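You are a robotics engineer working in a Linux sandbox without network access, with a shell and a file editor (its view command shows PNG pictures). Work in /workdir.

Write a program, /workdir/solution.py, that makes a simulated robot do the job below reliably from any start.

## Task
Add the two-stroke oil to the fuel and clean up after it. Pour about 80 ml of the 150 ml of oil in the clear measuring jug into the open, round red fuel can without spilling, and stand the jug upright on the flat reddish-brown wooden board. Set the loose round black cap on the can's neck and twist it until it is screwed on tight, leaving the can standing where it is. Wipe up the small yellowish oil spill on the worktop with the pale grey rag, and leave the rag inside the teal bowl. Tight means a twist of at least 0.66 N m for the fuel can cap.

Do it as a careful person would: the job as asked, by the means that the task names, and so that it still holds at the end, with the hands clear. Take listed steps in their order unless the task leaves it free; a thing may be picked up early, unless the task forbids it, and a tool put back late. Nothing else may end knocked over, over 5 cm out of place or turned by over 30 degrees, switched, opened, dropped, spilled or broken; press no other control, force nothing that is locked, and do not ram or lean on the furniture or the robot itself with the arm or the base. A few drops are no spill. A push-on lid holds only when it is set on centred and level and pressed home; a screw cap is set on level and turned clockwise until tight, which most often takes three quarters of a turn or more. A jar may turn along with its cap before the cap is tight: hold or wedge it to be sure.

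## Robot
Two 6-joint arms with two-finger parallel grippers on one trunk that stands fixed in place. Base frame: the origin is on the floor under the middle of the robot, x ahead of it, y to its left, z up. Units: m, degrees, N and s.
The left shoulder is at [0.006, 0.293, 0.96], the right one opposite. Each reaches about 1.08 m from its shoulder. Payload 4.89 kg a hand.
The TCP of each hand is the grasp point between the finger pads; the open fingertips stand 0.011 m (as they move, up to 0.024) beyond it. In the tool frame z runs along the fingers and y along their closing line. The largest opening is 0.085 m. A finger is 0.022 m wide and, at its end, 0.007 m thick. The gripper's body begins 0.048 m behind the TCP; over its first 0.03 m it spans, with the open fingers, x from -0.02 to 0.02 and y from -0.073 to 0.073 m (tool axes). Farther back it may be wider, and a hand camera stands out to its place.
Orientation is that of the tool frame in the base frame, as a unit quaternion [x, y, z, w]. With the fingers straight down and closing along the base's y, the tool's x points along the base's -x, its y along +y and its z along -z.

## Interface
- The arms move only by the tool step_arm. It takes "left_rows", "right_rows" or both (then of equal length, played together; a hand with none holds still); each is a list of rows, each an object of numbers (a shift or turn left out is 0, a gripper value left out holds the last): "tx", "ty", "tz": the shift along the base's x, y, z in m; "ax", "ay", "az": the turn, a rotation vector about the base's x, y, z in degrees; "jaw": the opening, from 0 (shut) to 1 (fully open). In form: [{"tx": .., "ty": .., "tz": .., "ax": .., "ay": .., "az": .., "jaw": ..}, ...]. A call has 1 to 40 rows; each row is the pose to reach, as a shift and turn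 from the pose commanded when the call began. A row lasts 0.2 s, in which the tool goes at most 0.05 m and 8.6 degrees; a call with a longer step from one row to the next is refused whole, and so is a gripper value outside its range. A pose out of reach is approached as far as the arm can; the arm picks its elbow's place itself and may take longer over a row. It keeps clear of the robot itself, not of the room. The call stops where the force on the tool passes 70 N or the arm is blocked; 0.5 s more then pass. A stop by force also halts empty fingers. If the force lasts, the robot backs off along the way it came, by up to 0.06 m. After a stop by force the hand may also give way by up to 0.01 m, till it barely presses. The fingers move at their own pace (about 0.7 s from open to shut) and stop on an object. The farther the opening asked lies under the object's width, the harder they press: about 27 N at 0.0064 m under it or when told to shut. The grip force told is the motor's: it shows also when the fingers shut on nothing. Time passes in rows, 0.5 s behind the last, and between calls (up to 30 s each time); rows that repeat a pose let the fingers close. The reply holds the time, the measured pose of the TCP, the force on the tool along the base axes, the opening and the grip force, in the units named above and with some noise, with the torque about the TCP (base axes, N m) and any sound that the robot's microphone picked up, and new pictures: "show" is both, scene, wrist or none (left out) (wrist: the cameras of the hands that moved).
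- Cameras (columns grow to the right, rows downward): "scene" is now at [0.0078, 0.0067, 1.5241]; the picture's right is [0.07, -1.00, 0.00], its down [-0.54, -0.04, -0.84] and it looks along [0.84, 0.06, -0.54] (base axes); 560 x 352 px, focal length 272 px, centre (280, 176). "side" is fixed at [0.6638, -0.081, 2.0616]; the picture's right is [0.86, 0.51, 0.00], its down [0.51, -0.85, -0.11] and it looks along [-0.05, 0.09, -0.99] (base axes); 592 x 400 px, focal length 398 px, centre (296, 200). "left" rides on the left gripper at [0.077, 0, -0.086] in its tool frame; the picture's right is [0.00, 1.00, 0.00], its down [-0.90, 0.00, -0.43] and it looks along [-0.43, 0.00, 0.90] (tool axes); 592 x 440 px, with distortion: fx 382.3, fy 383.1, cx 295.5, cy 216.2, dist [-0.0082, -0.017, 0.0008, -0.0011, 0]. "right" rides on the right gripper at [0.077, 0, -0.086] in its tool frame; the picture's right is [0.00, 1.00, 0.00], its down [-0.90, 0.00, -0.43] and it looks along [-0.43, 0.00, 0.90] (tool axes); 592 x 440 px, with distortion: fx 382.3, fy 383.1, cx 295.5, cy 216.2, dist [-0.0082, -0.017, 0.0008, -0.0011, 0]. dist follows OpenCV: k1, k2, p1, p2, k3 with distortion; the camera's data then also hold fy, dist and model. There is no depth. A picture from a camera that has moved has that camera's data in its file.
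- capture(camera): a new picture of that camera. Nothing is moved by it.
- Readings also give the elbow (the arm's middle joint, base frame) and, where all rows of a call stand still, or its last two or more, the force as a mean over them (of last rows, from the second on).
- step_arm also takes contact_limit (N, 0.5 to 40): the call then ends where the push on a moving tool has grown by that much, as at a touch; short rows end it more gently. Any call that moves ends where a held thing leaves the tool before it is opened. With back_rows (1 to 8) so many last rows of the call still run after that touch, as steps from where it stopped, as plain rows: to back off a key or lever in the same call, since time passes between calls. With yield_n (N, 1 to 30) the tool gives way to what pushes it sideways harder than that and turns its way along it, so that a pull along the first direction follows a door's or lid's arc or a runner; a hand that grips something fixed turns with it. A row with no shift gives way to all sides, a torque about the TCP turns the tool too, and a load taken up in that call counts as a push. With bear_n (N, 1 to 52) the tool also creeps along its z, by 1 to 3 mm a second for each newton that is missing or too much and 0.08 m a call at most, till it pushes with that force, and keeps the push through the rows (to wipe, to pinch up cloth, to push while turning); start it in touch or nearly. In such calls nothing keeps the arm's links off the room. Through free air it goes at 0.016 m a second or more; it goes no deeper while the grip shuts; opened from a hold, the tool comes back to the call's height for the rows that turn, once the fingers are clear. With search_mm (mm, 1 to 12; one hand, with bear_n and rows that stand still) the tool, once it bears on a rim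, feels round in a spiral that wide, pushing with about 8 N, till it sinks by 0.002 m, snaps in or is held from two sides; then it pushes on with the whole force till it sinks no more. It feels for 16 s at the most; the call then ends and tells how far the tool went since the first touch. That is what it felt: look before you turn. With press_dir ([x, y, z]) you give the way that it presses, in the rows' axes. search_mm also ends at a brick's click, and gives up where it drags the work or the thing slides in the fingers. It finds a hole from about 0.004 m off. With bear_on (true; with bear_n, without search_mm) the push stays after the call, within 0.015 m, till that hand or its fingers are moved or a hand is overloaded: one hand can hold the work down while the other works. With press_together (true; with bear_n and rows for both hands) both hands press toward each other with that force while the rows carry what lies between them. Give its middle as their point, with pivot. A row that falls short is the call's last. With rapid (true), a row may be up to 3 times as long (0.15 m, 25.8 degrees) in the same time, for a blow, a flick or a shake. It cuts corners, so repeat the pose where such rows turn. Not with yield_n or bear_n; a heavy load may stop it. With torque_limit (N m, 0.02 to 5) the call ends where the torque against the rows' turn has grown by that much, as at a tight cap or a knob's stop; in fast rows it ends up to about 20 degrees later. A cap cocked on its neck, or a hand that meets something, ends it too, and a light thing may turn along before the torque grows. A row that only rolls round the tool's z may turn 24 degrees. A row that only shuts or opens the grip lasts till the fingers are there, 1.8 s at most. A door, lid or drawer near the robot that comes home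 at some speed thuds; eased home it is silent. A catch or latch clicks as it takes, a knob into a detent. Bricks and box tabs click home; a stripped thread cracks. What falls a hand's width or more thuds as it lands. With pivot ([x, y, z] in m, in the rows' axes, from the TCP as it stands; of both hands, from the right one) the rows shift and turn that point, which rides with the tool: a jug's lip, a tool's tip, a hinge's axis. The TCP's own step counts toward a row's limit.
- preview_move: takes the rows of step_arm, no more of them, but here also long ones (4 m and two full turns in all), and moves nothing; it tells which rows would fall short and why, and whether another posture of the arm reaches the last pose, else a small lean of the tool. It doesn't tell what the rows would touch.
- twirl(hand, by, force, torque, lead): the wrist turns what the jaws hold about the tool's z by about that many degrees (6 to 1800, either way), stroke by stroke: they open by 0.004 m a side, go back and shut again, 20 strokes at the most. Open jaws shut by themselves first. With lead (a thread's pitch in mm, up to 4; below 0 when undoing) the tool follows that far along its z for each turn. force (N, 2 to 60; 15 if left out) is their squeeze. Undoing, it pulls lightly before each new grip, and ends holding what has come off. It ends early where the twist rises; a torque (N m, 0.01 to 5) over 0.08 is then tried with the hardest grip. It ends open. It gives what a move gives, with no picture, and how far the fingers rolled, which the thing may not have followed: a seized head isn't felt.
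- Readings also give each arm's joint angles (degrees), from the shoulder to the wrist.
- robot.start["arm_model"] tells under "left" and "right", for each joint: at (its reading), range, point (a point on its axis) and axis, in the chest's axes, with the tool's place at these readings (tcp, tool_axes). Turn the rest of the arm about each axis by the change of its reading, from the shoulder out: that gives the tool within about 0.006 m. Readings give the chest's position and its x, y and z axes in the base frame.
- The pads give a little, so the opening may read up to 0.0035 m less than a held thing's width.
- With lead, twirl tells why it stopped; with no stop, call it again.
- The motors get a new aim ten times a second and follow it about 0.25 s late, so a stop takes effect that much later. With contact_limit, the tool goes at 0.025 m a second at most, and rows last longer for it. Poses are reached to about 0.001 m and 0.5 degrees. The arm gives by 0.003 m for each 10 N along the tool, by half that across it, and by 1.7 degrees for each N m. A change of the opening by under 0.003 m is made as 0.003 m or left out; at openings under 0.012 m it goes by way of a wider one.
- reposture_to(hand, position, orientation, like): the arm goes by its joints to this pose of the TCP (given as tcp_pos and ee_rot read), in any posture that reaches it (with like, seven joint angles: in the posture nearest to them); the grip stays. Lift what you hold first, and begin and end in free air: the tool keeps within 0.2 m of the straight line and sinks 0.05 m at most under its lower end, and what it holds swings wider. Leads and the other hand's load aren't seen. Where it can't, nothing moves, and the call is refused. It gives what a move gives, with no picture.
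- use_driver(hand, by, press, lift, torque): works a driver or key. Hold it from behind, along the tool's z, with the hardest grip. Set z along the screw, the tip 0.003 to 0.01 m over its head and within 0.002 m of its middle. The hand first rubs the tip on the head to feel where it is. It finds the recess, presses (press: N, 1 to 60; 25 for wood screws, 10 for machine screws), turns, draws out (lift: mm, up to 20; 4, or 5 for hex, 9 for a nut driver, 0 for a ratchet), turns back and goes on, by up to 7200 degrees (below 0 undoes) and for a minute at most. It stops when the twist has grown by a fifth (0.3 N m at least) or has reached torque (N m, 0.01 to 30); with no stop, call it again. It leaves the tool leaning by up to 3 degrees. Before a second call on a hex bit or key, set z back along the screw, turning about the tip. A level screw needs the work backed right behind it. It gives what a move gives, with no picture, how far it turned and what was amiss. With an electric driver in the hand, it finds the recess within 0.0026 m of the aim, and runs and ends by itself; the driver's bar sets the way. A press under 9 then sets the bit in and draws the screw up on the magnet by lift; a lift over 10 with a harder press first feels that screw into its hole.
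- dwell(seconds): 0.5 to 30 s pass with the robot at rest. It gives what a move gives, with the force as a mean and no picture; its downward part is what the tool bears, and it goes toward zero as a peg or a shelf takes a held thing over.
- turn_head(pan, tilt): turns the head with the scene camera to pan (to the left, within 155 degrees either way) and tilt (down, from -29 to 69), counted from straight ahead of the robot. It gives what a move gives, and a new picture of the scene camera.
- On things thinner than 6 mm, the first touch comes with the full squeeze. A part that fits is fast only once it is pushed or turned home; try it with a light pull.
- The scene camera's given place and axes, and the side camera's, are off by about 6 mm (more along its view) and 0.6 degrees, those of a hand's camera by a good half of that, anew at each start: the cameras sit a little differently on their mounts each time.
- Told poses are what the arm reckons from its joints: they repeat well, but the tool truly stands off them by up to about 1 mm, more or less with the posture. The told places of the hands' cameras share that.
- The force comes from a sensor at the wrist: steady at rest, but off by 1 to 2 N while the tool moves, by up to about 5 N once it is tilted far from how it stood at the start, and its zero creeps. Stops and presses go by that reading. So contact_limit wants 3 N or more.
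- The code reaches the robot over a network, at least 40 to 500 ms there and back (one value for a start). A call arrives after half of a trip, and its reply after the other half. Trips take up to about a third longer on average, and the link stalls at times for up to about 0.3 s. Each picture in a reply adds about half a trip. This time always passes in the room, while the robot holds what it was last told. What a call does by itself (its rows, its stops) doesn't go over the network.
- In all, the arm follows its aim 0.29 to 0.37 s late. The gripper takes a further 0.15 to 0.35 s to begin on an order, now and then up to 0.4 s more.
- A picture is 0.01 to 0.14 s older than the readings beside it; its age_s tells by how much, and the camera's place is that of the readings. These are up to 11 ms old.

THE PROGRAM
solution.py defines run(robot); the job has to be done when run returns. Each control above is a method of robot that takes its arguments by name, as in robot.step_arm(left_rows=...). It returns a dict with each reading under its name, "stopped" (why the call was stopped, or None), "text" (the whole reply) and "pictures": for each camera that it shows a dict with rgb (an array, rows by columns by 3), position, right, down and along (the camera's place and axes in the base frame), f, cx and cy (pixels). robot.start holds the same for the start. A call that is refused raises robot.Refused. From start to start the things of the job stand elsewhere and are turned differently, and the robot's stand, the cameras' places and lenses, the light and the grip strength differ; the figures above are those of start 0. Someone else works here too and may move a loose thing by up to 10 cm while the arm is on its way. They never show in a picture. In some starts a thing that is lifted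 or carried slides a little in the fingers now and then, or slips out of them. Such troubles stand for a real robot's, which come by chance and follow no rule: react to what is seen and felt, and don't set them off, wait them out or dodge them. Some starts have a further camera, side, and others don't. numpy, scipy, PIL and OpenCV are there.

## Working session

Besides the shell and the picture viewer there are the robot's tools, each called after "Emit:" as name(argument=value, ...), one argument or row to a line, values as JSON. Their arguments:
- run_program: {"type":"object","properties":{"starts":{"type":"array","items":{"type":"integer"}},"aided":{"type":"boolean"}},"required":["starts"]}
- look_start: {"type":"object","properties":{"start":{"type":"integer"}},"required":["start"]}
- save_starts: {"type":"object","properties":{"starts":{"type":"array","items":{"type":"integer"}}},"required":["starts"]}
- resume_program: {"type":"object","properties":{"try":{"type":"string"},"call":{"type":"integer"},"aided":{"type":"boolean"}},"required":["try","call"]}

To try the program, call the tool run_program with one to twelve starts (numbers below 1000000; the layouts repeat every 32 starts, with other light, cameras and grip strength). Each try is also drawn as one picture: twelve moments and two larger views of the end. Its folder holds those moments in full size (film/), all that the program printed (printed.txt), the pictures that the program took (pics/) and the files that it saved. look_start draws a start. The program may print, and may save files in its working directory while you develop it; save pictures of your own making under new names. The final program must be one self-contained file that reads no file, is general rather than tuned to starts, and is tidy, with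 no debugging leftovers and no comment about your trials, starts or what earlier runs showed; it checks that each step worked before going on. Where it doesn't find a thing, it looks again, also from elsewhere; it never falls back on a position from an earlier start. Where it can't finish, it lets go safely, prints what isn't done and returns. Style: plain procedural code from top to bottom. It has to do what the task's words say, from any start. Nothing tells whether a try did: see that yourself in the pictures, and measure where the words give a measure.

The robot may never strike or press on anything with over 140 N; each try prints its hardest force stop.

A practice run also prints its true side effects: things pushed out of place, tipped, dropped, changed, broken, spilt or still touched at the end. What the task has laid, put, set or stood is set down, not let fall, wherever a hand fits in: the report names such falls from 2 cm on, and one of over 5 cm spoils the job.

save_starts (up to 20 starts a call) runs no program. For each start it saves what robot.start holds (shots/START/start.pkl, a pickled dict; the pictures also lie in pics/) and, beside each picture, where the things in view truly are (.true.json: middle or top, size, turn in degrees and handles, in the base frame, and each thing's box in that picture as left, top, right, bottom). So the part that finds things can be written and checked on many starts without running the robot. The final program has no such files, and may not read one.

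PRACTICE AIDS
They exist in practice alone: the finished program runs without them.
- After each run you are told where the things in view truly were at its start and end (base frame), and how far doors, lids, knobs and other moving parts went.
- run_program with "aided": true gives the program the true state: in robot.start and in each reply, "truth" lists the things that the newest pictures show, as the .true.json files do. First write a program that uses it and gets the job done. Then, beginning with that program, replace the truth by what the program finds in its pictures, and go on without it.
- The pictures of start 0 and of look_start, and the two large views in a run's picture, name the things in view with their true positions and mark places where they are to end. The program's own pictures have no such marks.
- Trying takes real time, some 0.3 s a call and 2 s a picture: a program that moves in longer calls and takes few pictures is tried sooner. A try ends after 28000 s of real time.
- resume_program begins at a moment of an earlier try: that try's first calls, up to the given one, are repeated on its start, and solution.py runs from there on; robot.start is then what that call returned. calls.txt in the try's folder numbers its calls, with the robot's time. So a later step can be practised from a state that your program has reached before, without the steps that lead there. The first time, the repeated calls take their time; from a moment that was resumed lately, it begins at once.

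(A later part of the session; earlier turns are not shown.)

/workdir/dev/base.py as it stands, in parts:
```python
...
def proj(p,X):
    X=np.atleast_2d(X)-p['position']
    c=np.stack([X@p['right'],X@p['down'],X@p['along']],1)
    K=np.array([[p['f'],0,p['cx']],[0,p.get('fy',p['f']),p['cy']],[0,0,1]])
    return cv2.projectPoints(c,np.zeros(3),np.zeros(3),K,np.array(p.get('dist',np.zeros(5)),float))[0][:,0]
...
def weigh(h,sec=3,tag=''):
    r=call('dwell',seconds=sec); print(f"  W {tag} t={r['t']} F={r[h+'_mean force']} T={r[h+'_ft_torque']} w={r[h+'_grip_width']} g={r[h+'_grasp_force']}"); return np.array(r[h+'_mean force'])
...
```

View /workdir/dev/m.png

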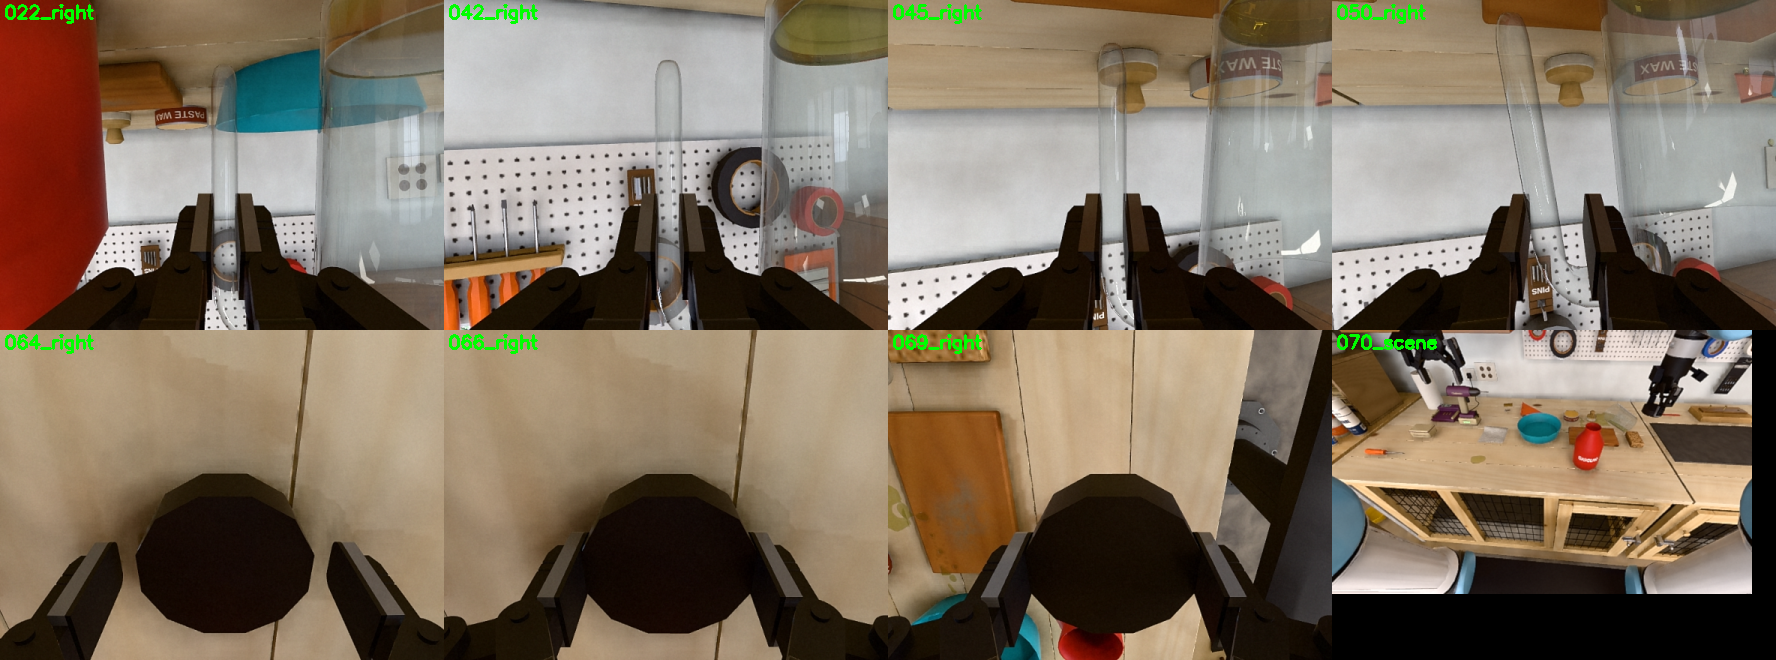

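```bash
cd /workdir
cd dev; cat > col.py <<'E'
from base import *
import glob
def topdown(p,z,x0=0.38,x1=1.1,y0=-0.7,y1=0.8,res=0.002):
    xs=np.arange(x1,x0,-res); ys=np.arange(y1,y0,-res); X,Y=np.meshgrid(xs,ys,indexing='ij')
    uv=proj(p,np.stack([X.ravel(),Y.ravel(),np.full(X.size,z)],1)).astype(np.float32).reshape(*X.shape,2)
    return cv2.remap(p['rgb'],uv[...,0],uv[...,1],cv2.INTER_LINEAR),X,Y
def feat(rgb):
    l=np.log(rgb.astype(np.float32)+6); return np.stack([l[...,0]-l[...,1],l[...,2]-l[...,1],l[...,1]],-1)
if __name__=='__main__':
  for cam in ('scene','left','right'):
    st={}
    for s in range(32):
        d=pickle.load(open(f'../shots/{s}/start.pkl','rb')); p=d['pictures'][cam]
        dy=[t for t in json.load(open(f'../shots/{s}/pics/000_scene.true.json'))['things'] if t['name']=='fuel can'][0]['centre'][1]+0.15
        im,X,Y=topdown(p,0.94); f=feat(im); ok=im.max(2)>0
        w=np.median(f[ok&(X>0.42)&(X<0.9)],0); st.setdefault('wood abs',[]).append(w)
        F=feat(cv2.GaussianBlur(p['rgb'],(0,0),1.5))
        pts=dict(can=[.57,-.15,1.07],cap=[.55,-.33,.958],board=[.74,-.30,.959],bowl=[.84,.12,.97],rag=[.747,.353,.95],spill=[.555,.35,.94],oil=[.54,.069,.962],jugwall=[.54,.069,1.02],cork=[.75,-.43,.97],wax=[.97,-.1,.97],w1=[.45,.4,.94],w2=[.45,-.3,.94],w3=[.65,.55,.94],w4=[.66,.2,.94])
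        for n,x in pts.items():
            u,v=proj(p,np.array(x)+[0,dy,0])[0].round().astype(int)
            if 0<=u<F.shape[1] and 0<=v<(F.shape[0] if cam=='scene' or 170<u<420 else 280): st.setdefault(n,[]).append(F[v,u]-w)
    print(cam)
    for n,v in st.items():
        v=np.array(v); print(f'  {n:9s} n={len(v):2d}',' | '.join('%5.2f %5.2f %5.2f'%(v[:,k].min(),np.median(v[:,k]),v[:,k].max()) for k in range(3)))
E
python3 col.py
```

```text
scene
  wood abs  n=32  0.09  0.17  0.23 | -0.31 -0.25 -0.21 |  4.64  5.02  5.21
  can       n=32  0.93  1.14  1.27 | -0.21  0.10  0.20 | -1.17 -0.98 -0.76
  cap       n=32  0.03  0.15  0.27 | -0.10  0.28  0.54 | -2.06 -1.83 -1.60
  board     n=32  0.35  0.38  0.45 | -1.13 -0.78 -0.67 | -0.75 -0.63 -0.55
  bowl      n=32 -2.58 -2.38 -1.92 |  0.30  0.33  0.35 | -0.68 -0.62 -0.48
  rag       n=32 -0.10 -0.09 -0.07 |  0.14  0.16  0.18 | -0.10  0.01  0.14
  spill     n=32 -0.00  0.01  0.02 | -0.42 -0.33 -0.08 | -0.14 -0.11  0.02
  oil       n=32  0.02  0.08  0.15 | -0.23 -0.16 -0.05 | -0.52 -0.44 -0.36
  jugwall   n=32 -0.08 -0.05  0.05 | -0.03  0.10  0.14 | -0.39 -0.10 -0.01
  cork      n=32  0.11  0.19  0.21 | -0.51 -0.37 -0.19 | -0.41 -0.34 -0.22
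  wax       n=32  0.12  0.14  0.15 | -0.79 -0.66 -0.30 | -0.34 -0.24 -0.20
  w1        n=32 -0.02 -0.01  0.00 | -0.01  0.00  0.03 |  0.03  0.07  0.12
  w2        n=32 -0.03 -0.01 -0.00 |  0.01  0.03  0.05 |  0.12  0.16  0.22
  w3        n=32 -0.02 -0.01  0.00 | -0.01  0.00  0.02 |  0.05  0.09  0.15
  w4        n=32 -0.01  0.00  0.02 | -0.04 -0.02 -0.01 | -0.05 -0.02  0.03
left
  wood abs  n=32  0.09  0.17  0.24 | -0.32 -0.25 -0.17 |  4.66  4.88  5.10
  bowl      n=32 -2.56 -2.41 -2.17 |  0.30  0.32  0.34 | -0.49 -0.44 -0.36
  rag       n=15 -0.09 -0.08  0.11 | -0.25  0.16  0.17 | -1.52  0.08  0.18
  spill     n=32 -0.01  0.00  0.02 | -0.44 -0.35 -0.32 | -0.08  0.01  0.11
  oil       n=32 -0.01  0.03  0.09 | -0.47 -0.11 -0.03 | -0.34 -0.21 -0.14
  jugwall   n=32  0.06  0.12  0.15 | -2.00 -1.82 -1.23 | -0.50 -0.43 -0.35
  w1        n=32 -0.02 -0.01  0.01 | -0.01 -0.00  0.02 |  0.10  0.19  0.30
  w4        n=32 -0.01 -0.00  0.01 | -0.04 -0.01  0.00 |  0.03  0.10  0.19
  wax       n=14  0.13  0.14  0.15 | -0.84 -0.70 -0.57 | -0.17 -0.11 -0.05
  w3        n=12 -0.03 -0.01 -0.00 |  0.00  0.01  0.03 |  0.11  0.19  0.24
  cap       n= 6  0.19  0.25  0.36 | -0.25 -0.03  0.08 | -1.97 -1.86 -1.72
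  w2        n=11 -0.03 -0.02 -0.00 |  0.01  0.03  0.05 |  0.22  0.29  0.30
  can       n= 7  1.36  1.41  1.46 | -0.60 -0.20 -0.07 | -1.31 -1.26 -1.20
right
  wood abs  n=32  0.08  0.17  0.23 | -0.30 -0.24 -0.18 |  4.58  4.81  4.98
  can       n=32  1.19  1.32  1.45 | -0.37 -0.07  0.08 | -1.15 -0.97 -0.69
  cap       n=32  0.02  0.18  0.40 | -0.06  0.21  0.41 | -2.06 -1.70 -1.42
  board     n=32  0.34  0.36  0.40 | -0.90 -0.76 -0.56 | -0.56 -0.39 -0.23
  oil       n=32  0.02  0.05  0.08 | -0.52 -0.26 -0.12 | -0.29 -0.20 -0.05
  jugwall   n=32 -0.06  0.01  0.08 | -1.65 -0.56  0.04 | -0.48 -0.29  0.21
  w2        n=32 -0.03 -0.02 -0.01 |  0.00  0.03  0.05 |  0.25  0.36  0.48
  wax       n=16  0.12  0.14  0.15 | -0.86 -0.78 -0.56 | -0.12 -0.06  0.05
  cork      n= 1  0.18  0.18  0.18 | -0.46 -0.46 -0.46 | -0.11 -0.11 -0.11
  w4        n= 1 -0.05 -0.05 -0.05 |  0.02  0.02  0.02 |  0.10  0.10  0.10
```

```bash
cd /workdir/dev; cat > ld.py <<'E'
import json, cv2, numpy as np, glob, os
def load(f):
    f=f[:-4] if f.endswith('.png') else f
    p={k:(np.array(v) if isinstance(v,list) else v) for k,v in json.load(open(f+'.json')).items()}
    p['rgb']=cv2.imread(f+'.png')[:,:,::-1].copy(); return p
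def run_of(s): return sorted(glob.glob(f'/workdir/runs/0[01][09]_start{s}'))[0]
E
python3 -c "
from ld import *; from base import *; from col import feat
rows=[]
for s in (1,3,5,6,9,10):
    p=load(run_of(s)+'/pics/004_left'); J=np.array([p['position'][0],p['position'][1],1.085])
    a=np.radians(np.arange(0,360,0.45)); r=np.arange(0.108,0.045,-0.00035)
    X=np.stack([J[0]+r[:,None]*np.cos(a),J[1]+r[:,None]*np.sin(a),np.full((len(r),len(a)),J[2])],-1)
    uv=proj(p,X.reshape(-1,3)).astype(np.float32).reshape(len(r),len(a),2)
    f=feat(cv2.remap(p['rgb'],uv[...,0],uv[...,1],cv2.INTER_LINEAR)); w=np.median(f[:60],(0,1))
    g=np.clip(160+400*(f[...,2]-w[2]),0,255); b=np.clip(100+900*((f[...,1]-f[...,0])-(w[1]-w[0])),0,255)
    rows.append(np.hstack([g,b]).astype(np.uint8))
cv2.imwrite('m.png',np.vstack(rows))
"
```

```text
(no output)
```

View /workdir/dev/m.png

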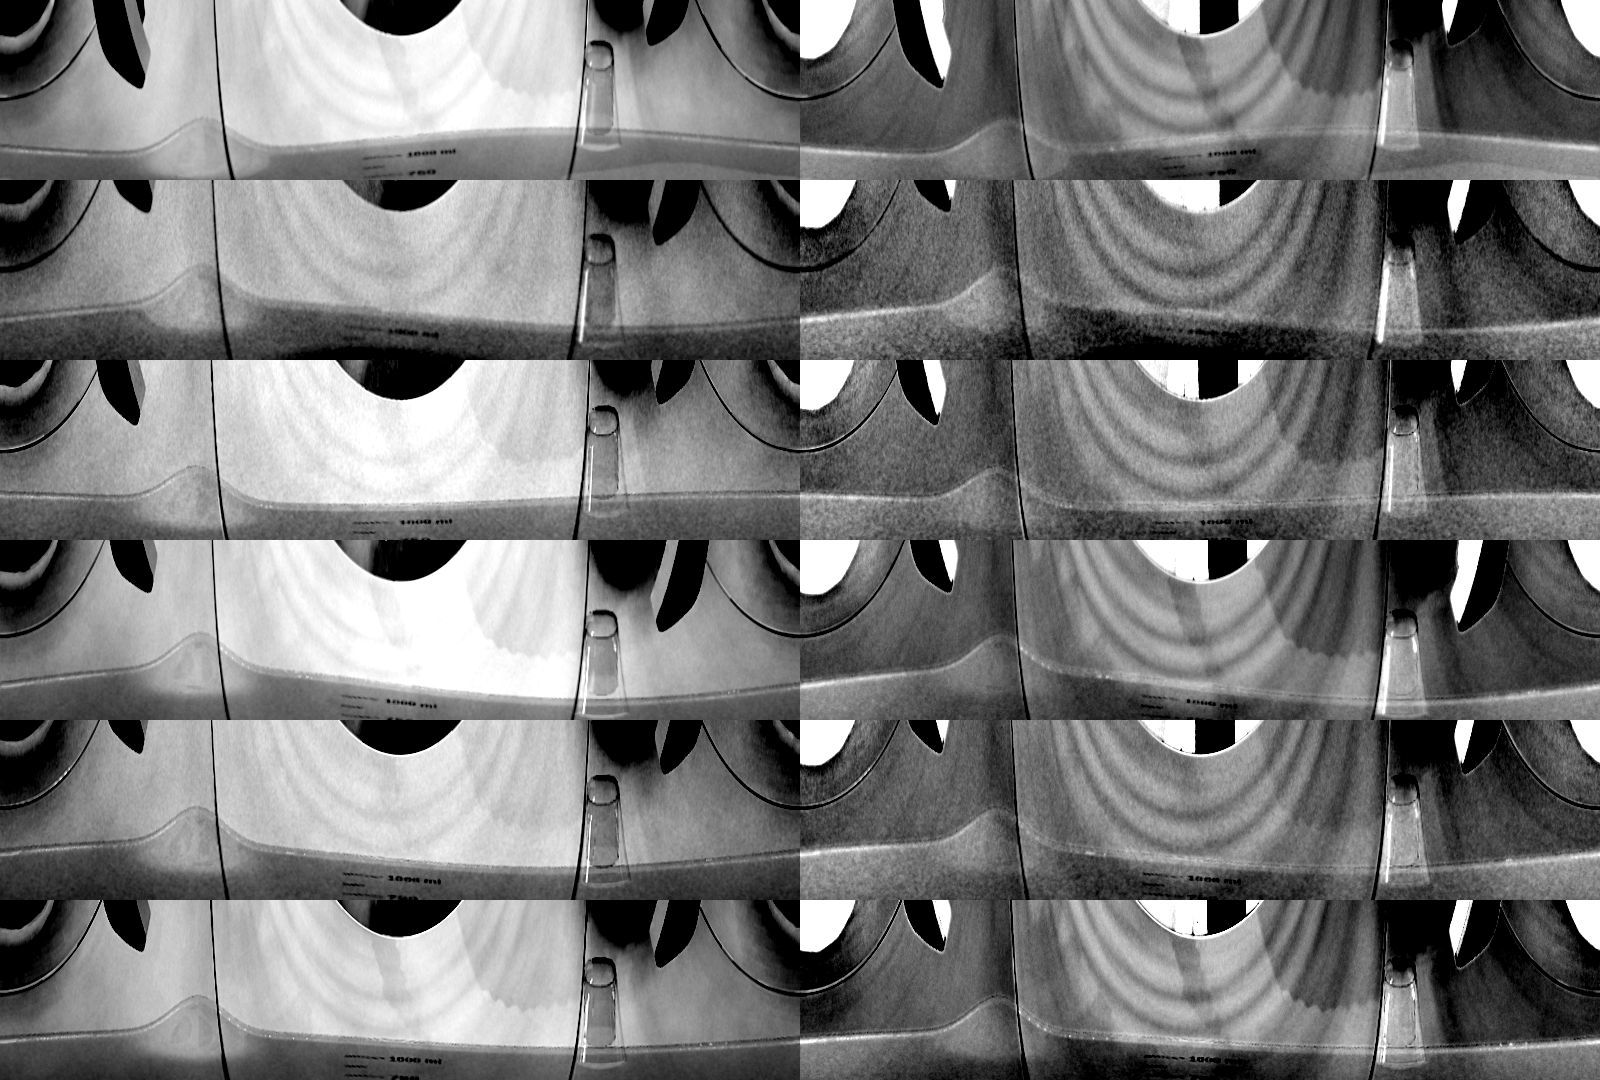

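```bash
cd /workdir; ls; ls dev runs; cat dev/base.py; cat dev/aided1.py
```

```text
dev
pics
runs
shots
solution.py
start0
dev:
__pycache__
aided1.py
base.py
col.py
kin.py
ld.py
m.png
m1.png
m2.png
m3.png
mont.py
summ.py
z.py

runs:
003_start0
004_start0
005_start0
006_start0
007_start0
008_start0
009_start1
009_start2
009_start3
009_start4
010_start10
010_start11
010_start12
010_start5
010_start6
010_start7
010_start8
010_start9
import numpy as np, cv2, json, pickle
from scipy.spatial.transform import Rotation as Rot
np.set_printoptions(precision=4, suppress=True, linewidth=160)
S = {}
def unit(v):
    v=np.asarray(v,float); return v/np.linalg.norm(v)
def frame(z, y):
    z=unit(z); y=np.asarray(y,float); y=unit(y-z*(y@z)); return np.column_stack([np.cross(y,z),y,z])
def rot(axis,deg): return Rot.from_rotvec(unit(axis)*np.radians(deg)).as_matrix()
DOWN=frame([0,0,-1],[0,1,0])
def init(robot):
    S['robot']=robot; S['r']=robot.start; S['n']=0
def call(name,**k):
    r=getattr(S['robot'],name)(**k)
    if 'left_tcp_pos' in r: S['r']=r
    if r.get('stopped') and 'as much as was asked' not in r['stopped']: print('  STOP',name,r['stopped'][:150],r.get('t'))
    return r
def pose(h):
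    r=S['r']; return np.array(r[h+'_tcp_pos']), Rot.from_quat(r[h+'_ee_rot']).as_matrix()
def rows_to(h,p,R,step=0.04,turn=7.0,jaw=None,start=None):
    p0,R0=pose(h) if start is None else start
    d=np.asarray(p)-p0; w=Rot.from_matrix(R@R0.T).as_rotvec(degrees=True)
    n=int(max(1,np.ceil(np.linalg.norm(d)/step),np.ceil(np.linalg.norm(w)/turn)))
    rows=[]
    for i in range(1,n+1):
        s=i/n; row=dict(zip(('tx','ty','tz','ax','ay','az'),map(float,np.r_[d*s,w*s])))
        if jaw is not None: row['jaw']=jaw
        rows.append(row)
    return rows
def move(h,p,R,step=0.04,turn=7.0,jaw=None,**k):
    while True:
        rows=rows_to(h,p,R,step,turn,jaw)
        r=call('step_arm',**{h+'_rows':rows[:40]},**k)
        if len(rows)<=40 or r['stopped']: return r
CAM=np.array([0.077,0,-0.086]); CAMR=frame([-0.431,0,0.902],[-0.902,0,-0.431])
def look_pose(eye,target,up):
    # up: direction in the base that the picture's up points toward
    C=frame(np.asarray(target)-np.asarray(eye),-np.asarray(up,float))
    R=C@CAMR.T
    return np.asarray(eye)-R@CAM,R
def snap(cam,name):
    r=call('capture',camera=cam); p=r['pictures'][cam]
    pickle.dump(dict(pic=p,r={k:v for k,v in S['r'].items() if k!='pictures'}),open(name+'.pkl','wb'))
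    cv2.imwrite(name+'.png',p['rgb'][:,:,::-1]); return p
def proj(p,X):
    X=np.atleast_2d(X)-p['position']
    c=np.stack([X@p['right'],X@p['down'],X@p['along']],1)
    K=np.array([[p['f'],0,p['cx']],[0,p.get('fy',p['f']),p['cy']],[0,0,1]])
    return cv2.projectPoints(c,np.zeros(3),np.zeros(3),K,np.array(p.get('dist',np.zeros(5)),float))[0][:,0]
def rays(p,uv):
    K=np.array([[p['f'],0,p['cx']],[0,p.get('fy',p['f']),p['cy']],[0,0,1]])
    n=cv2.undistortPoints(np.asarray(uv,float).reshape(-1,1,2),K,np.array(p.get('dist',np.zeros(5)),float))[:,0]
    return n[:,:1]*p['right']+n[:,1:]*p['down']+p['along']
def onz(p,uv,z):
    d=rays(p,uv); return p['position']+d*((z-p['position'][2])/d[:,2:])
def truth(name):
    for t in S['r'].get('truth',[]):
        if t['name']==name and 'centre' in t: return t
def weigh(h,sec=3,tag=''):
    r=call('dwell',seconds=sec); print(f"  W {tag} t={r['t']} F={r[h+'_mean force']} T={r[h+'_ft_torque']} w={r[h+'_grip_width']} g={r[h+'_grasp_force']}"); return np.array(r[h+'_mean force'])
def grip(h,jaw,n=1):
    return call('step_arm',**{h+'_rows':[{'jaw':jaw}]*n})
def jt(tag=''):
    t=truth('measuring jug'); p,R=pose('right')
    print('  JUG',tag,t['centre'],'yaw',t['yaw'],'tilt',t['tilt'],'handle',t['handles'],'in tool',(R.T@(np.array(t['centre'])-p)).round(4),(R.T@(np.array(t['handles'][0])-p)).round(4),'w',S['r']['right_grip_width'])
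def follow(h,poses,**k):
    p0,R0=pose(h)
    for i in range(0,len(poses),40):
        rows=[dict(zip(('tx','ty','tz','ax','ay','az'),map(float,np.r_[p-p0,Rot.from_matrix(R@R0.T).as_rotvec(degrees=True)]))) for p,R in poses[i:i+40]]
        r=call('step_arm',**{h+'_rows':rows},**k); p0,R0=poses[i:i+40][-1]
    return r
def ct(tag=''):
    r=S['r']; p,R=pose('right'); c=truth('fuel can cap'); k=truth('fuel can')
    print('  CAP',tag,c and (c['centre'],c['yaw'],c['tilt']),'can',k and (k['centre'],k['yaw'],k['tilt']),'tcp',p,'F',r['right_force'],'T',r['right_ft_torque'],'w',r['right_grip_width'],r['right_grasp_force'],'q6',r['right_joint angles'][-1])
def extra(r):
    print('  ',[l for l in r['text'].split('\n') if not l.startswith(('left_','right_','chest','head','t:'))])
import sys; sys.path.insert(0,'/workdir/dev')
from base import *
K={}
def upd(tag,cam='scene'):
    call('capture',camera=cam)
    for t in S['r']['truth']:
        n=t['name']
        if 'centre' in t and n in('measuring jug','fuel can','fuel can cap','shop rag','water pan','cedar plaque'):
            if n in K and n not in S.get('held',()) and np.linalg.norm(np.array(K[n]['centre'])-t['centre'])>0.006: print('MOVED',tag,n,K[n]['centre'],'->',t['centre'],K[n].get('yaw'),t.get('yaw'),'t',S['r']['t'])
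            K[n]=t
def cen(n): return np.array(K[n]['centre'])
def inhand(n,h,tag):
    p,R=pose(h); v=R.T@(cen(n)-p)
    if ('ih'+n) in S and np.linalg.norm(v-S['ih'+n])>0.0025: print('SLID',tag,n,S['ih'+n].round(4),v.round(4),K[n].get('yaw'),K[n].get('tilt'),S['r'][h+'_grip_width'],'t',S['r']['t'])
    S['ih'+n]=v
def run(robot):
    init(robot); K.clear()
    for k in [k for k in S if k.startswith('ih')]: del S[k]
    h='right'; upd('start')
    def jug():
        t=K['measuring jug']; U=rot([0,0,1],t['yaw']+90)@[0,1,0]; return cen('measuring jug')*[1,1,0]+[0,0,0.94]+0.014*U,U
    J,U=jug()
    move('left',[0.5,J[1]+0.1,1.35],DOWN); move('left',*look_pose(J+[0,0,0.36],J,[-1,0,0])); upd('left over jug','left')
    move('left',[0.45,J[1]+0.25,1.35],DOWN)
    def grasp():
        J,U=jug(); T=np.cross(U,[0,0,1]); a=np.radians(25); z=T*np.cos(a)+[0,0,-np.sin(a)]
        return J-0.0955*U+[0,0,0.095]-0.009*z, rot(T,3)@frame(z,U),z
    for d in (0.2,0.12,0.06,0.035):
        P,G,z=grasp(); move(h,P-d*z+[0,0,max(0,d-0.1)],G,jaw=0.27); upd('jug %s'%d,'right')
    P,G,z=grasp(); J,U=jug(); T=np.cross(U,[0,0,1])
    move(h,P,G,step=0.005,contact_limit=5); upd('at jug','right')
    grip(h,0); S['held']=['measuring jug']; upd('held','right'); inhand('measuring jug',h,'held')
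    lip=J+0.0715*U+[0,0,0.145]
    def chk(tag): upd(tag,'right'); inhand('measuring jug',h,tag)
    move(h,P+[0,0,0.03],G,step=0.01); chk('lift')
    move(h,P+[0,0,0.23],G,step=0.02); chk('lift2')
    def at(th,L):
        Q=rot(T,-th); return L+Q@(P-lip),Q@G
    upd('pre can'); C=cen('fuel can')+[0,0,0.1]
    move(h,*at(0,C-0.03*U+[0,0,0.175]),step=0.025); chk('over')
    upd('over can'); C=cen('fuel can')+[0,0,0.1]
    L=C-0.005*U+[0,0,0.02]; off=-0.025*U+[0,0,0.155]
    follow(h,[at(th,L+off*(1-th/54)) for th in np.arange(2,55,2)]); chk('54'); upd('54')
    follow(h,[at(th,L) for th in np.r_[np.arange(56,69,2),np.arange(68.5,77.6,0.5)]]); call('dwell',seconds=3); chk('poured')
    follow(h,[at(th,L) for th in np.arange(75,53,-2)]+[at(th,L+off*(1-th/54)) for th in np.arange(52,-1,-2)]); chk('up')
    B=cen('cedar plaque'); Q=rot([0,0,1],15+np.degrees(np.arctan2(U[0],U[1])))
    PB=B+[0,0,0.0095]+Q@(P-J)
    move(h,PB+[0,0,0.22],Q@G,step=0.025); chk('above board'); upd('above board')
    B=cen('cedar plaque'); PB=B+[0,0,0.0095]+Q@(P-J)
    move(h,PB+[0,0,0.02],Q@G,step=0.025); chk('low'); move(h,PB-[0,0,0.01],Q@G,step=0.002,contact_limit=4)
    grip(h,0.27); p,R=pose(h); move(h,p-0.07*R[:,2],R,step=0.015); upd('placed','right'); S['held']=[]
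    move(h,p-0.07*R[:,2]+[0,0,0.2],R)
    move(h,[0.52,C[1]-0.18,1.25],DOWN,jaw=1); upd('capsearch','right')
    R0=rot([0,0,1],90)@DOWN
    for dz in (0.2,0.1,0.05):
        move(h,cen('fuel can cap')+[0,0,dz],R0); upd('cap %s'%dz,'right')
    R0=rot([0,0,1],90+((K['fuel can cap']['yaw']+15)%30-15))@DOWN
    move(h,cen('fuel can cap')+[0,0,0.013],R0,step=0.01,contact_limit=6); upd('at cap','right'); grip(h,0); S['held']=['fuel can cap']; upd('cap held','right'); inhand('fuel can cap',h,'held')
    p,R=pose(h); move(h,p+[0,0,0.28],R); upd('cap up','right'); inhand('fuel can cap',h,'up')
    upd('pre hold'); C=cen('fuel can')+[0,0,0.1]
    d=unit([0.75,-0.66,0]); a=np.radians(10); z=d*np.cos(a)+np.array([0,0,-np.sin(a)])
    G=frame(z,np.cross([0,0,1],d)); P=C+[0,0,-0.015]
    move('left',P-0.12*z+[0,0,0.08],G); move('left',P-0.08*z,G); upd('hold','left'); C=cen('fuel can')+[0,0,0.1]; P=C+[0,0,-0.015]
    move('left',P,G,step=0.01,contact_limit=6); grip('left',0)
    move(h,C+[0,0,0.1],R0); upd('cap over','right'); inhand('fuel can cap',h,'over')
    p,R=pose(h); C=cen('fuel can')+[0,0,0.1]; o=(p-cen('fuel can cap'))*[1,1,0]
    move(h,C+o+[0,0,0.04],R0); move(h,C+o,R0,step=0.004,contact_limit=5)
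    r=call('step_arm',right_rows=[{'az':-4*k} for k in range(1,34)],bear_n=8,torque_limit=0.6); tot=132
    while r['right_ft_torque'][2]<0.75 and tot<260:
        r=call('step_arm',right_rows=[{'az':-1*k} for k in range(1,3)],bear_n=8); tot+=2
    print('cap',tot,r['right_ft_torque'],r['right_grasp_force'])
    grip(h,1); p,R=pose(h); move(h,p+[0,0,0.12],R); upd('capped','right'); S['held']=[]
    grip('left',1); move('left',P-0.1*z,G); move('left',[0.45,C[1]+0.35,1.25],G); move('left',[0.6,C[1]+0.5,1.2],DOWN); upd('rag search','left')
    h='left'
    for dz in (0.15,0.08):
        move(h,cen('shop rag')+[0,0,dz],DOWN,jaw=0.8); upd('rag %s'%dz,h)
    g=cen('shop rag'); move(h,g+[0,0,0.04],DOWN)
    move(h,g-[0,0,0.01],DOWN,step=0.004,contact_limit=4)
    call('step_arm',left_rows=[{'jaw':0.8}]*4,bear_n=12); r=call('step_arm',left_rows=[{'jaw':0}]*8,bear_n=12); S['held']=['shop rag']
    p,R=pose(h); r=move(h,p+[0,0,0.2],R,step=0.02); upd('rag up',h); print('rag',r['left_grip_width'],cen('shop rag')-pose(h)[0])
    sp=np.array([0.555,C[1]+0.5,0.94])
    move(h,sp+[0,0,0.2],R); move(h,sp+[0,0,0.05],R,step=0.02)
    r=move(h,sp,DOWN,step=0.004,contact_limit=4)
    rows=[{'tx':0.03*np.sin(t),'ty':0.03*np.sin(t/2)} for t in np.linspace(0,4*np.pi,37)[1:]]
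    r=call('step_arm',left_rows=rows,bear_n=8)
    p,R=pose(h); move(h,p+[0,0,0.26],R,step=0.02); upd('wiped'); B=cen('water pan'); move(h,B+[0,0,0.26],R); upd('over bowl',h); print('rag',S['r']['left_grip_width'],cen('shop rag')-pose(h)[0])
    B=cen('water pan'); move(h,B+[0,0,0.04],R,step=0.015); grip(h,0.7); move(h,B+[0,0,0.25],R,step=0.02); upd('end',h)
```

```bash
cd /workdir; cat dev/col.py dev/ld.py dev/mont.py dev/z.py dev/kin.py; nproc; free -g; python3 -c "import cv2,scipy,numpy;print(cv2.__version__,scipy.__version__,numpy.__version__)"
```

```text
from base import *
import glob
def topdown(p,z,x0=0.38,x1=1.1,y0=-0.7,y1=0.8,res=0.002):
    xs=np.arange(x1,x0,-res); ys=np.arange(y1,y0,-res); X,Y=np.meshgrid(xs,ys,indexing='ij')
    uv=proj(p,np.stack([X.ravel(),Y.ravel(),np.full(X.size,z)],1)).astype(np.float32).reshape(*X.shape,2)
    return cv2.remap(p['rgb'],uv[...,0],uv[...,1],cv2.INTER_LINEAR),X,Y
def feat(rgb):
    l=np.log(rgb.astype(np.float32)+6); return np.stack([l[...,0]-l[...,1],l[...,2]-l[...,1],l[...,1]],-1)
if __name__=='__main__':
  for cam in ('scene','left','right'):
    st={}
    for s in range(32):
        d=pickle.load(open(f'../shots/{s}/start.pkl','rb')); p=d['pictures'][cam]
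        dy=[t for t in json.load(open(f'../shots/{s}/pics/000_scene.true.json'))['things'] if t['name']=='fuel can'][0]['centre'][1]+0.15
        im,X,Y=topdown(p,0.94); f=feat(im); ok=im.max(2)>0
        w=np.median(f[ok&(X>0.42)&(X<0.9)],0); st.setdefault('wood abs',[]).append(w)
        F=feat(cv2.GaussianBlur(p['rgb'],(0,0),1.5))
        pts=dict(can=[.57,-.15,1.07],cap=[.55,-.33,.958],board=[.74,-.30,.959],bowl=[.84,.12,.97],rag=[.747,.353,.95],spill=[.555,.35,.94],oil=[.54,.069,.962],jugwall=[.54,.069,1.02],cork=[.75,-.43,.97],wax=[.97,-.1,.97],w1=[.45,.4,.94],w2=[.45,-.3,.94],w3=[.65,.55,.94],w4=[.66,.2,.94])
        for n,x in pts.items():
            u,v=proj(p,np.array(x)+[0,dy,0])[0].round().astype(int)
            if 0<=u<F.shape[1] and 0<=v<(F.shape[0] if cam=='scene' or 170<u<420 else 280): st.setdefault(n,[]).append(F[v,u]-w)
    print(cam)
    for n,v in st.items():
        v=np.array(v); print(f'  {n:9s} n={len(v):2d}',' | '.join('%5.2f %5.2f %5.2f'%(v[:,k].min(),np.median(v[:,k]),v[:,k].max()) for k in range(3)))
import json, cv2, numpy as np, glob, os
def load(f):
    f=f[:-4] if f.endswith('.png') else f
    p={k:(np.array(v) if isinstance(v,list) else v) for k,v in json.load(open(f+'.json')).items()}
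    p['rgb']=cv2.imread(f+'.png')[:,:,::-1].copy(); return p
def run_of(s): return sorted(glob.glob(f'/workdir/runs/0[01][09]_start{s}'))[0]
import cv2, numpy as np, sys
def mont(files,out,cols=3,scale=1.0,labels=None):
    ims=[]
    for i,f in enumerate(files):
        im=cv2.imread(f) if isinstance(f,str) else f
        if im is None: im=np.zeros((100,100,3),np.uint8)
        if scale!=1: im=cv2.resize(im,None,fx=scale,fy=scale,interpolation=cv2.INTER_AREA if scale<1 else cv2.INTER_CUBIC)
        im=im.copy()
        if labels: cv2.putText(im,str(labels[i]),(4,18),0,0.6,(0,255,0),2)
        ims.append(im)
    h=max(i.shape[0] for i in ims); w=max(i.shape[1] for i in ims)
    rows=(len(ims)+cols-1)//cols
    M=np.zeros((rows*h,cols*w,3),np.uint8)
    for k,i in enumerate(ims):
        M[(k//cols)*h:(k//cols)*h+i.shape[0],(k%cols)*w:(k%cols)*w+i.shape[1]]=i
    cv2.imwrite(out,M)
if __name__=='__main__':
    mont(sys.argv[4:],sys.argv[1],int(sys.argv[2]),float(sys.argv[3]),[f.split('/')[-1][:-4] for f in sys.argv[4:]])
import sys,cv2,numpy as np
def zoom(f,x0,y0,x1,y1,s,grid=20,gain=1.0):
    im=cv2.imread(f) if isinstance(f,str) else f
    c=im[y0:y1,x0:x1].astype(float)
    c=np.clip((c-c.mean())*gain+c.mean(),0,255).astype(np.uint8)
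    c=cv2.resize(c,None,fx=s,fy=s,interpolation=cv2.INTER_CUBIC)
    if grid:
        for x in range((x0//grid+1)*grid,x1,grid):
            X=int((x-x0+.5)*s); cv2.line(c,(X,0),(X,8),(255,0,0),1); cv2.putText(c,str(x),(X-12,20),0,0.35,(255,0,0),1)
        for y in range((y0//grid+1)*grid,y1,grid):
            Y=int((y-y0+.5)*s); cv2.line(c,(0,Y),(8,Y),(255,0,0),1); cv2.putText(c,str(y),(10,Y+4),0,0.35,(255,0,0),1)
    return c
from base import *
import pickle
def model(start): return start['arm_model']
M=pickle.load(open('/workdir/shots/0/start.pkl','rb'))['arm_model']
IDX=[0,1,3,4,5,6]
def fk(h,q,pts=False):
    m=M[h]; R=np.eye(3); t=np.zeros(3); P=[]
    for i in IDX:
        p=np.array(m['point'][i]); a=np.array(m['axis'][i]); P.append(R@p+t+[0,0,.96])
        Ri=rot(a,q[i]-m['at'][i]); t=t+R@(p-Ri@p); R=R@Ri
    p=R@np.array(m['tcp'])+t+[0,0,.96]; RR=R@np.array(m['tool_axes']).T
    return (p,RR,np.array(P)) if pts else (p,RR)
def ik(h,p,R,q):
    q=np.array(q,float)
    for it in range(60):
        p0,R0=fk(h,q); e=np.r_[p-p0,0.3*Rot.from_matrix(R@R0.T).as_rotvec()]
        if np.linalg.norm(e)<1e-4: return q,True
        J=[]
        for i in IDX:
            d=q.copy(); d[i]+=0.01; p1,R1=fk(h,d); J.append(np.r_[p1-p0,0.3*Rot.from_matrix(R1@R0.T).as_rotvec()]/0.01)
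        J=np.array(J).T; dq=np.linalg.solve(J.T@J+1e-8*np.eye(6),J.T@e); q[IDX]+=dq*min(1,10/np.abs(dq).max())
    return q,False
def path(h,poses,q=None,n=15,show=True):
    q=np.array(M[h]['at']) if q is None else q
    for name,p,R in poses:
        p0,R0=fk(h,q); w=Rot.from_matrix(R@R0.T).as_rotvec(); okk=True; mx=0
        for s in np.linspace(0,1,n+1)[1:]:
            q1,ok=ik(h,p0+(np.array(p)-p0)*s,Rot.from_rotvec(w*s).as_matrix()@R0,q); okk&=ok; mx=max(mx,np.abs(q1-q).max()); q=q1
        rg=np.array(M[h]['range']); lim=((q<rg[:,0]-1e-6)|(q>rg[:,1]+1e-6))
        P=fk(h,q,True)[2]
        if show: print(f'{name:10s}',q[IDX].round(0),'' if okk else 'FAIL','LIM%s'%np.where(lim[IDX])[0] if lim.any() else '','maxstep %.0f'%mx,'w1',P[3].round(2),'w2',P[4].round(2),'w3',P[5].round(2))
    return q
2
               total        used        free      shared  buff/cache   available
Mem:               3           0           3           0           0           3
Swap:              0           0           0
4.12.0 1.16.1 2.3.5
```

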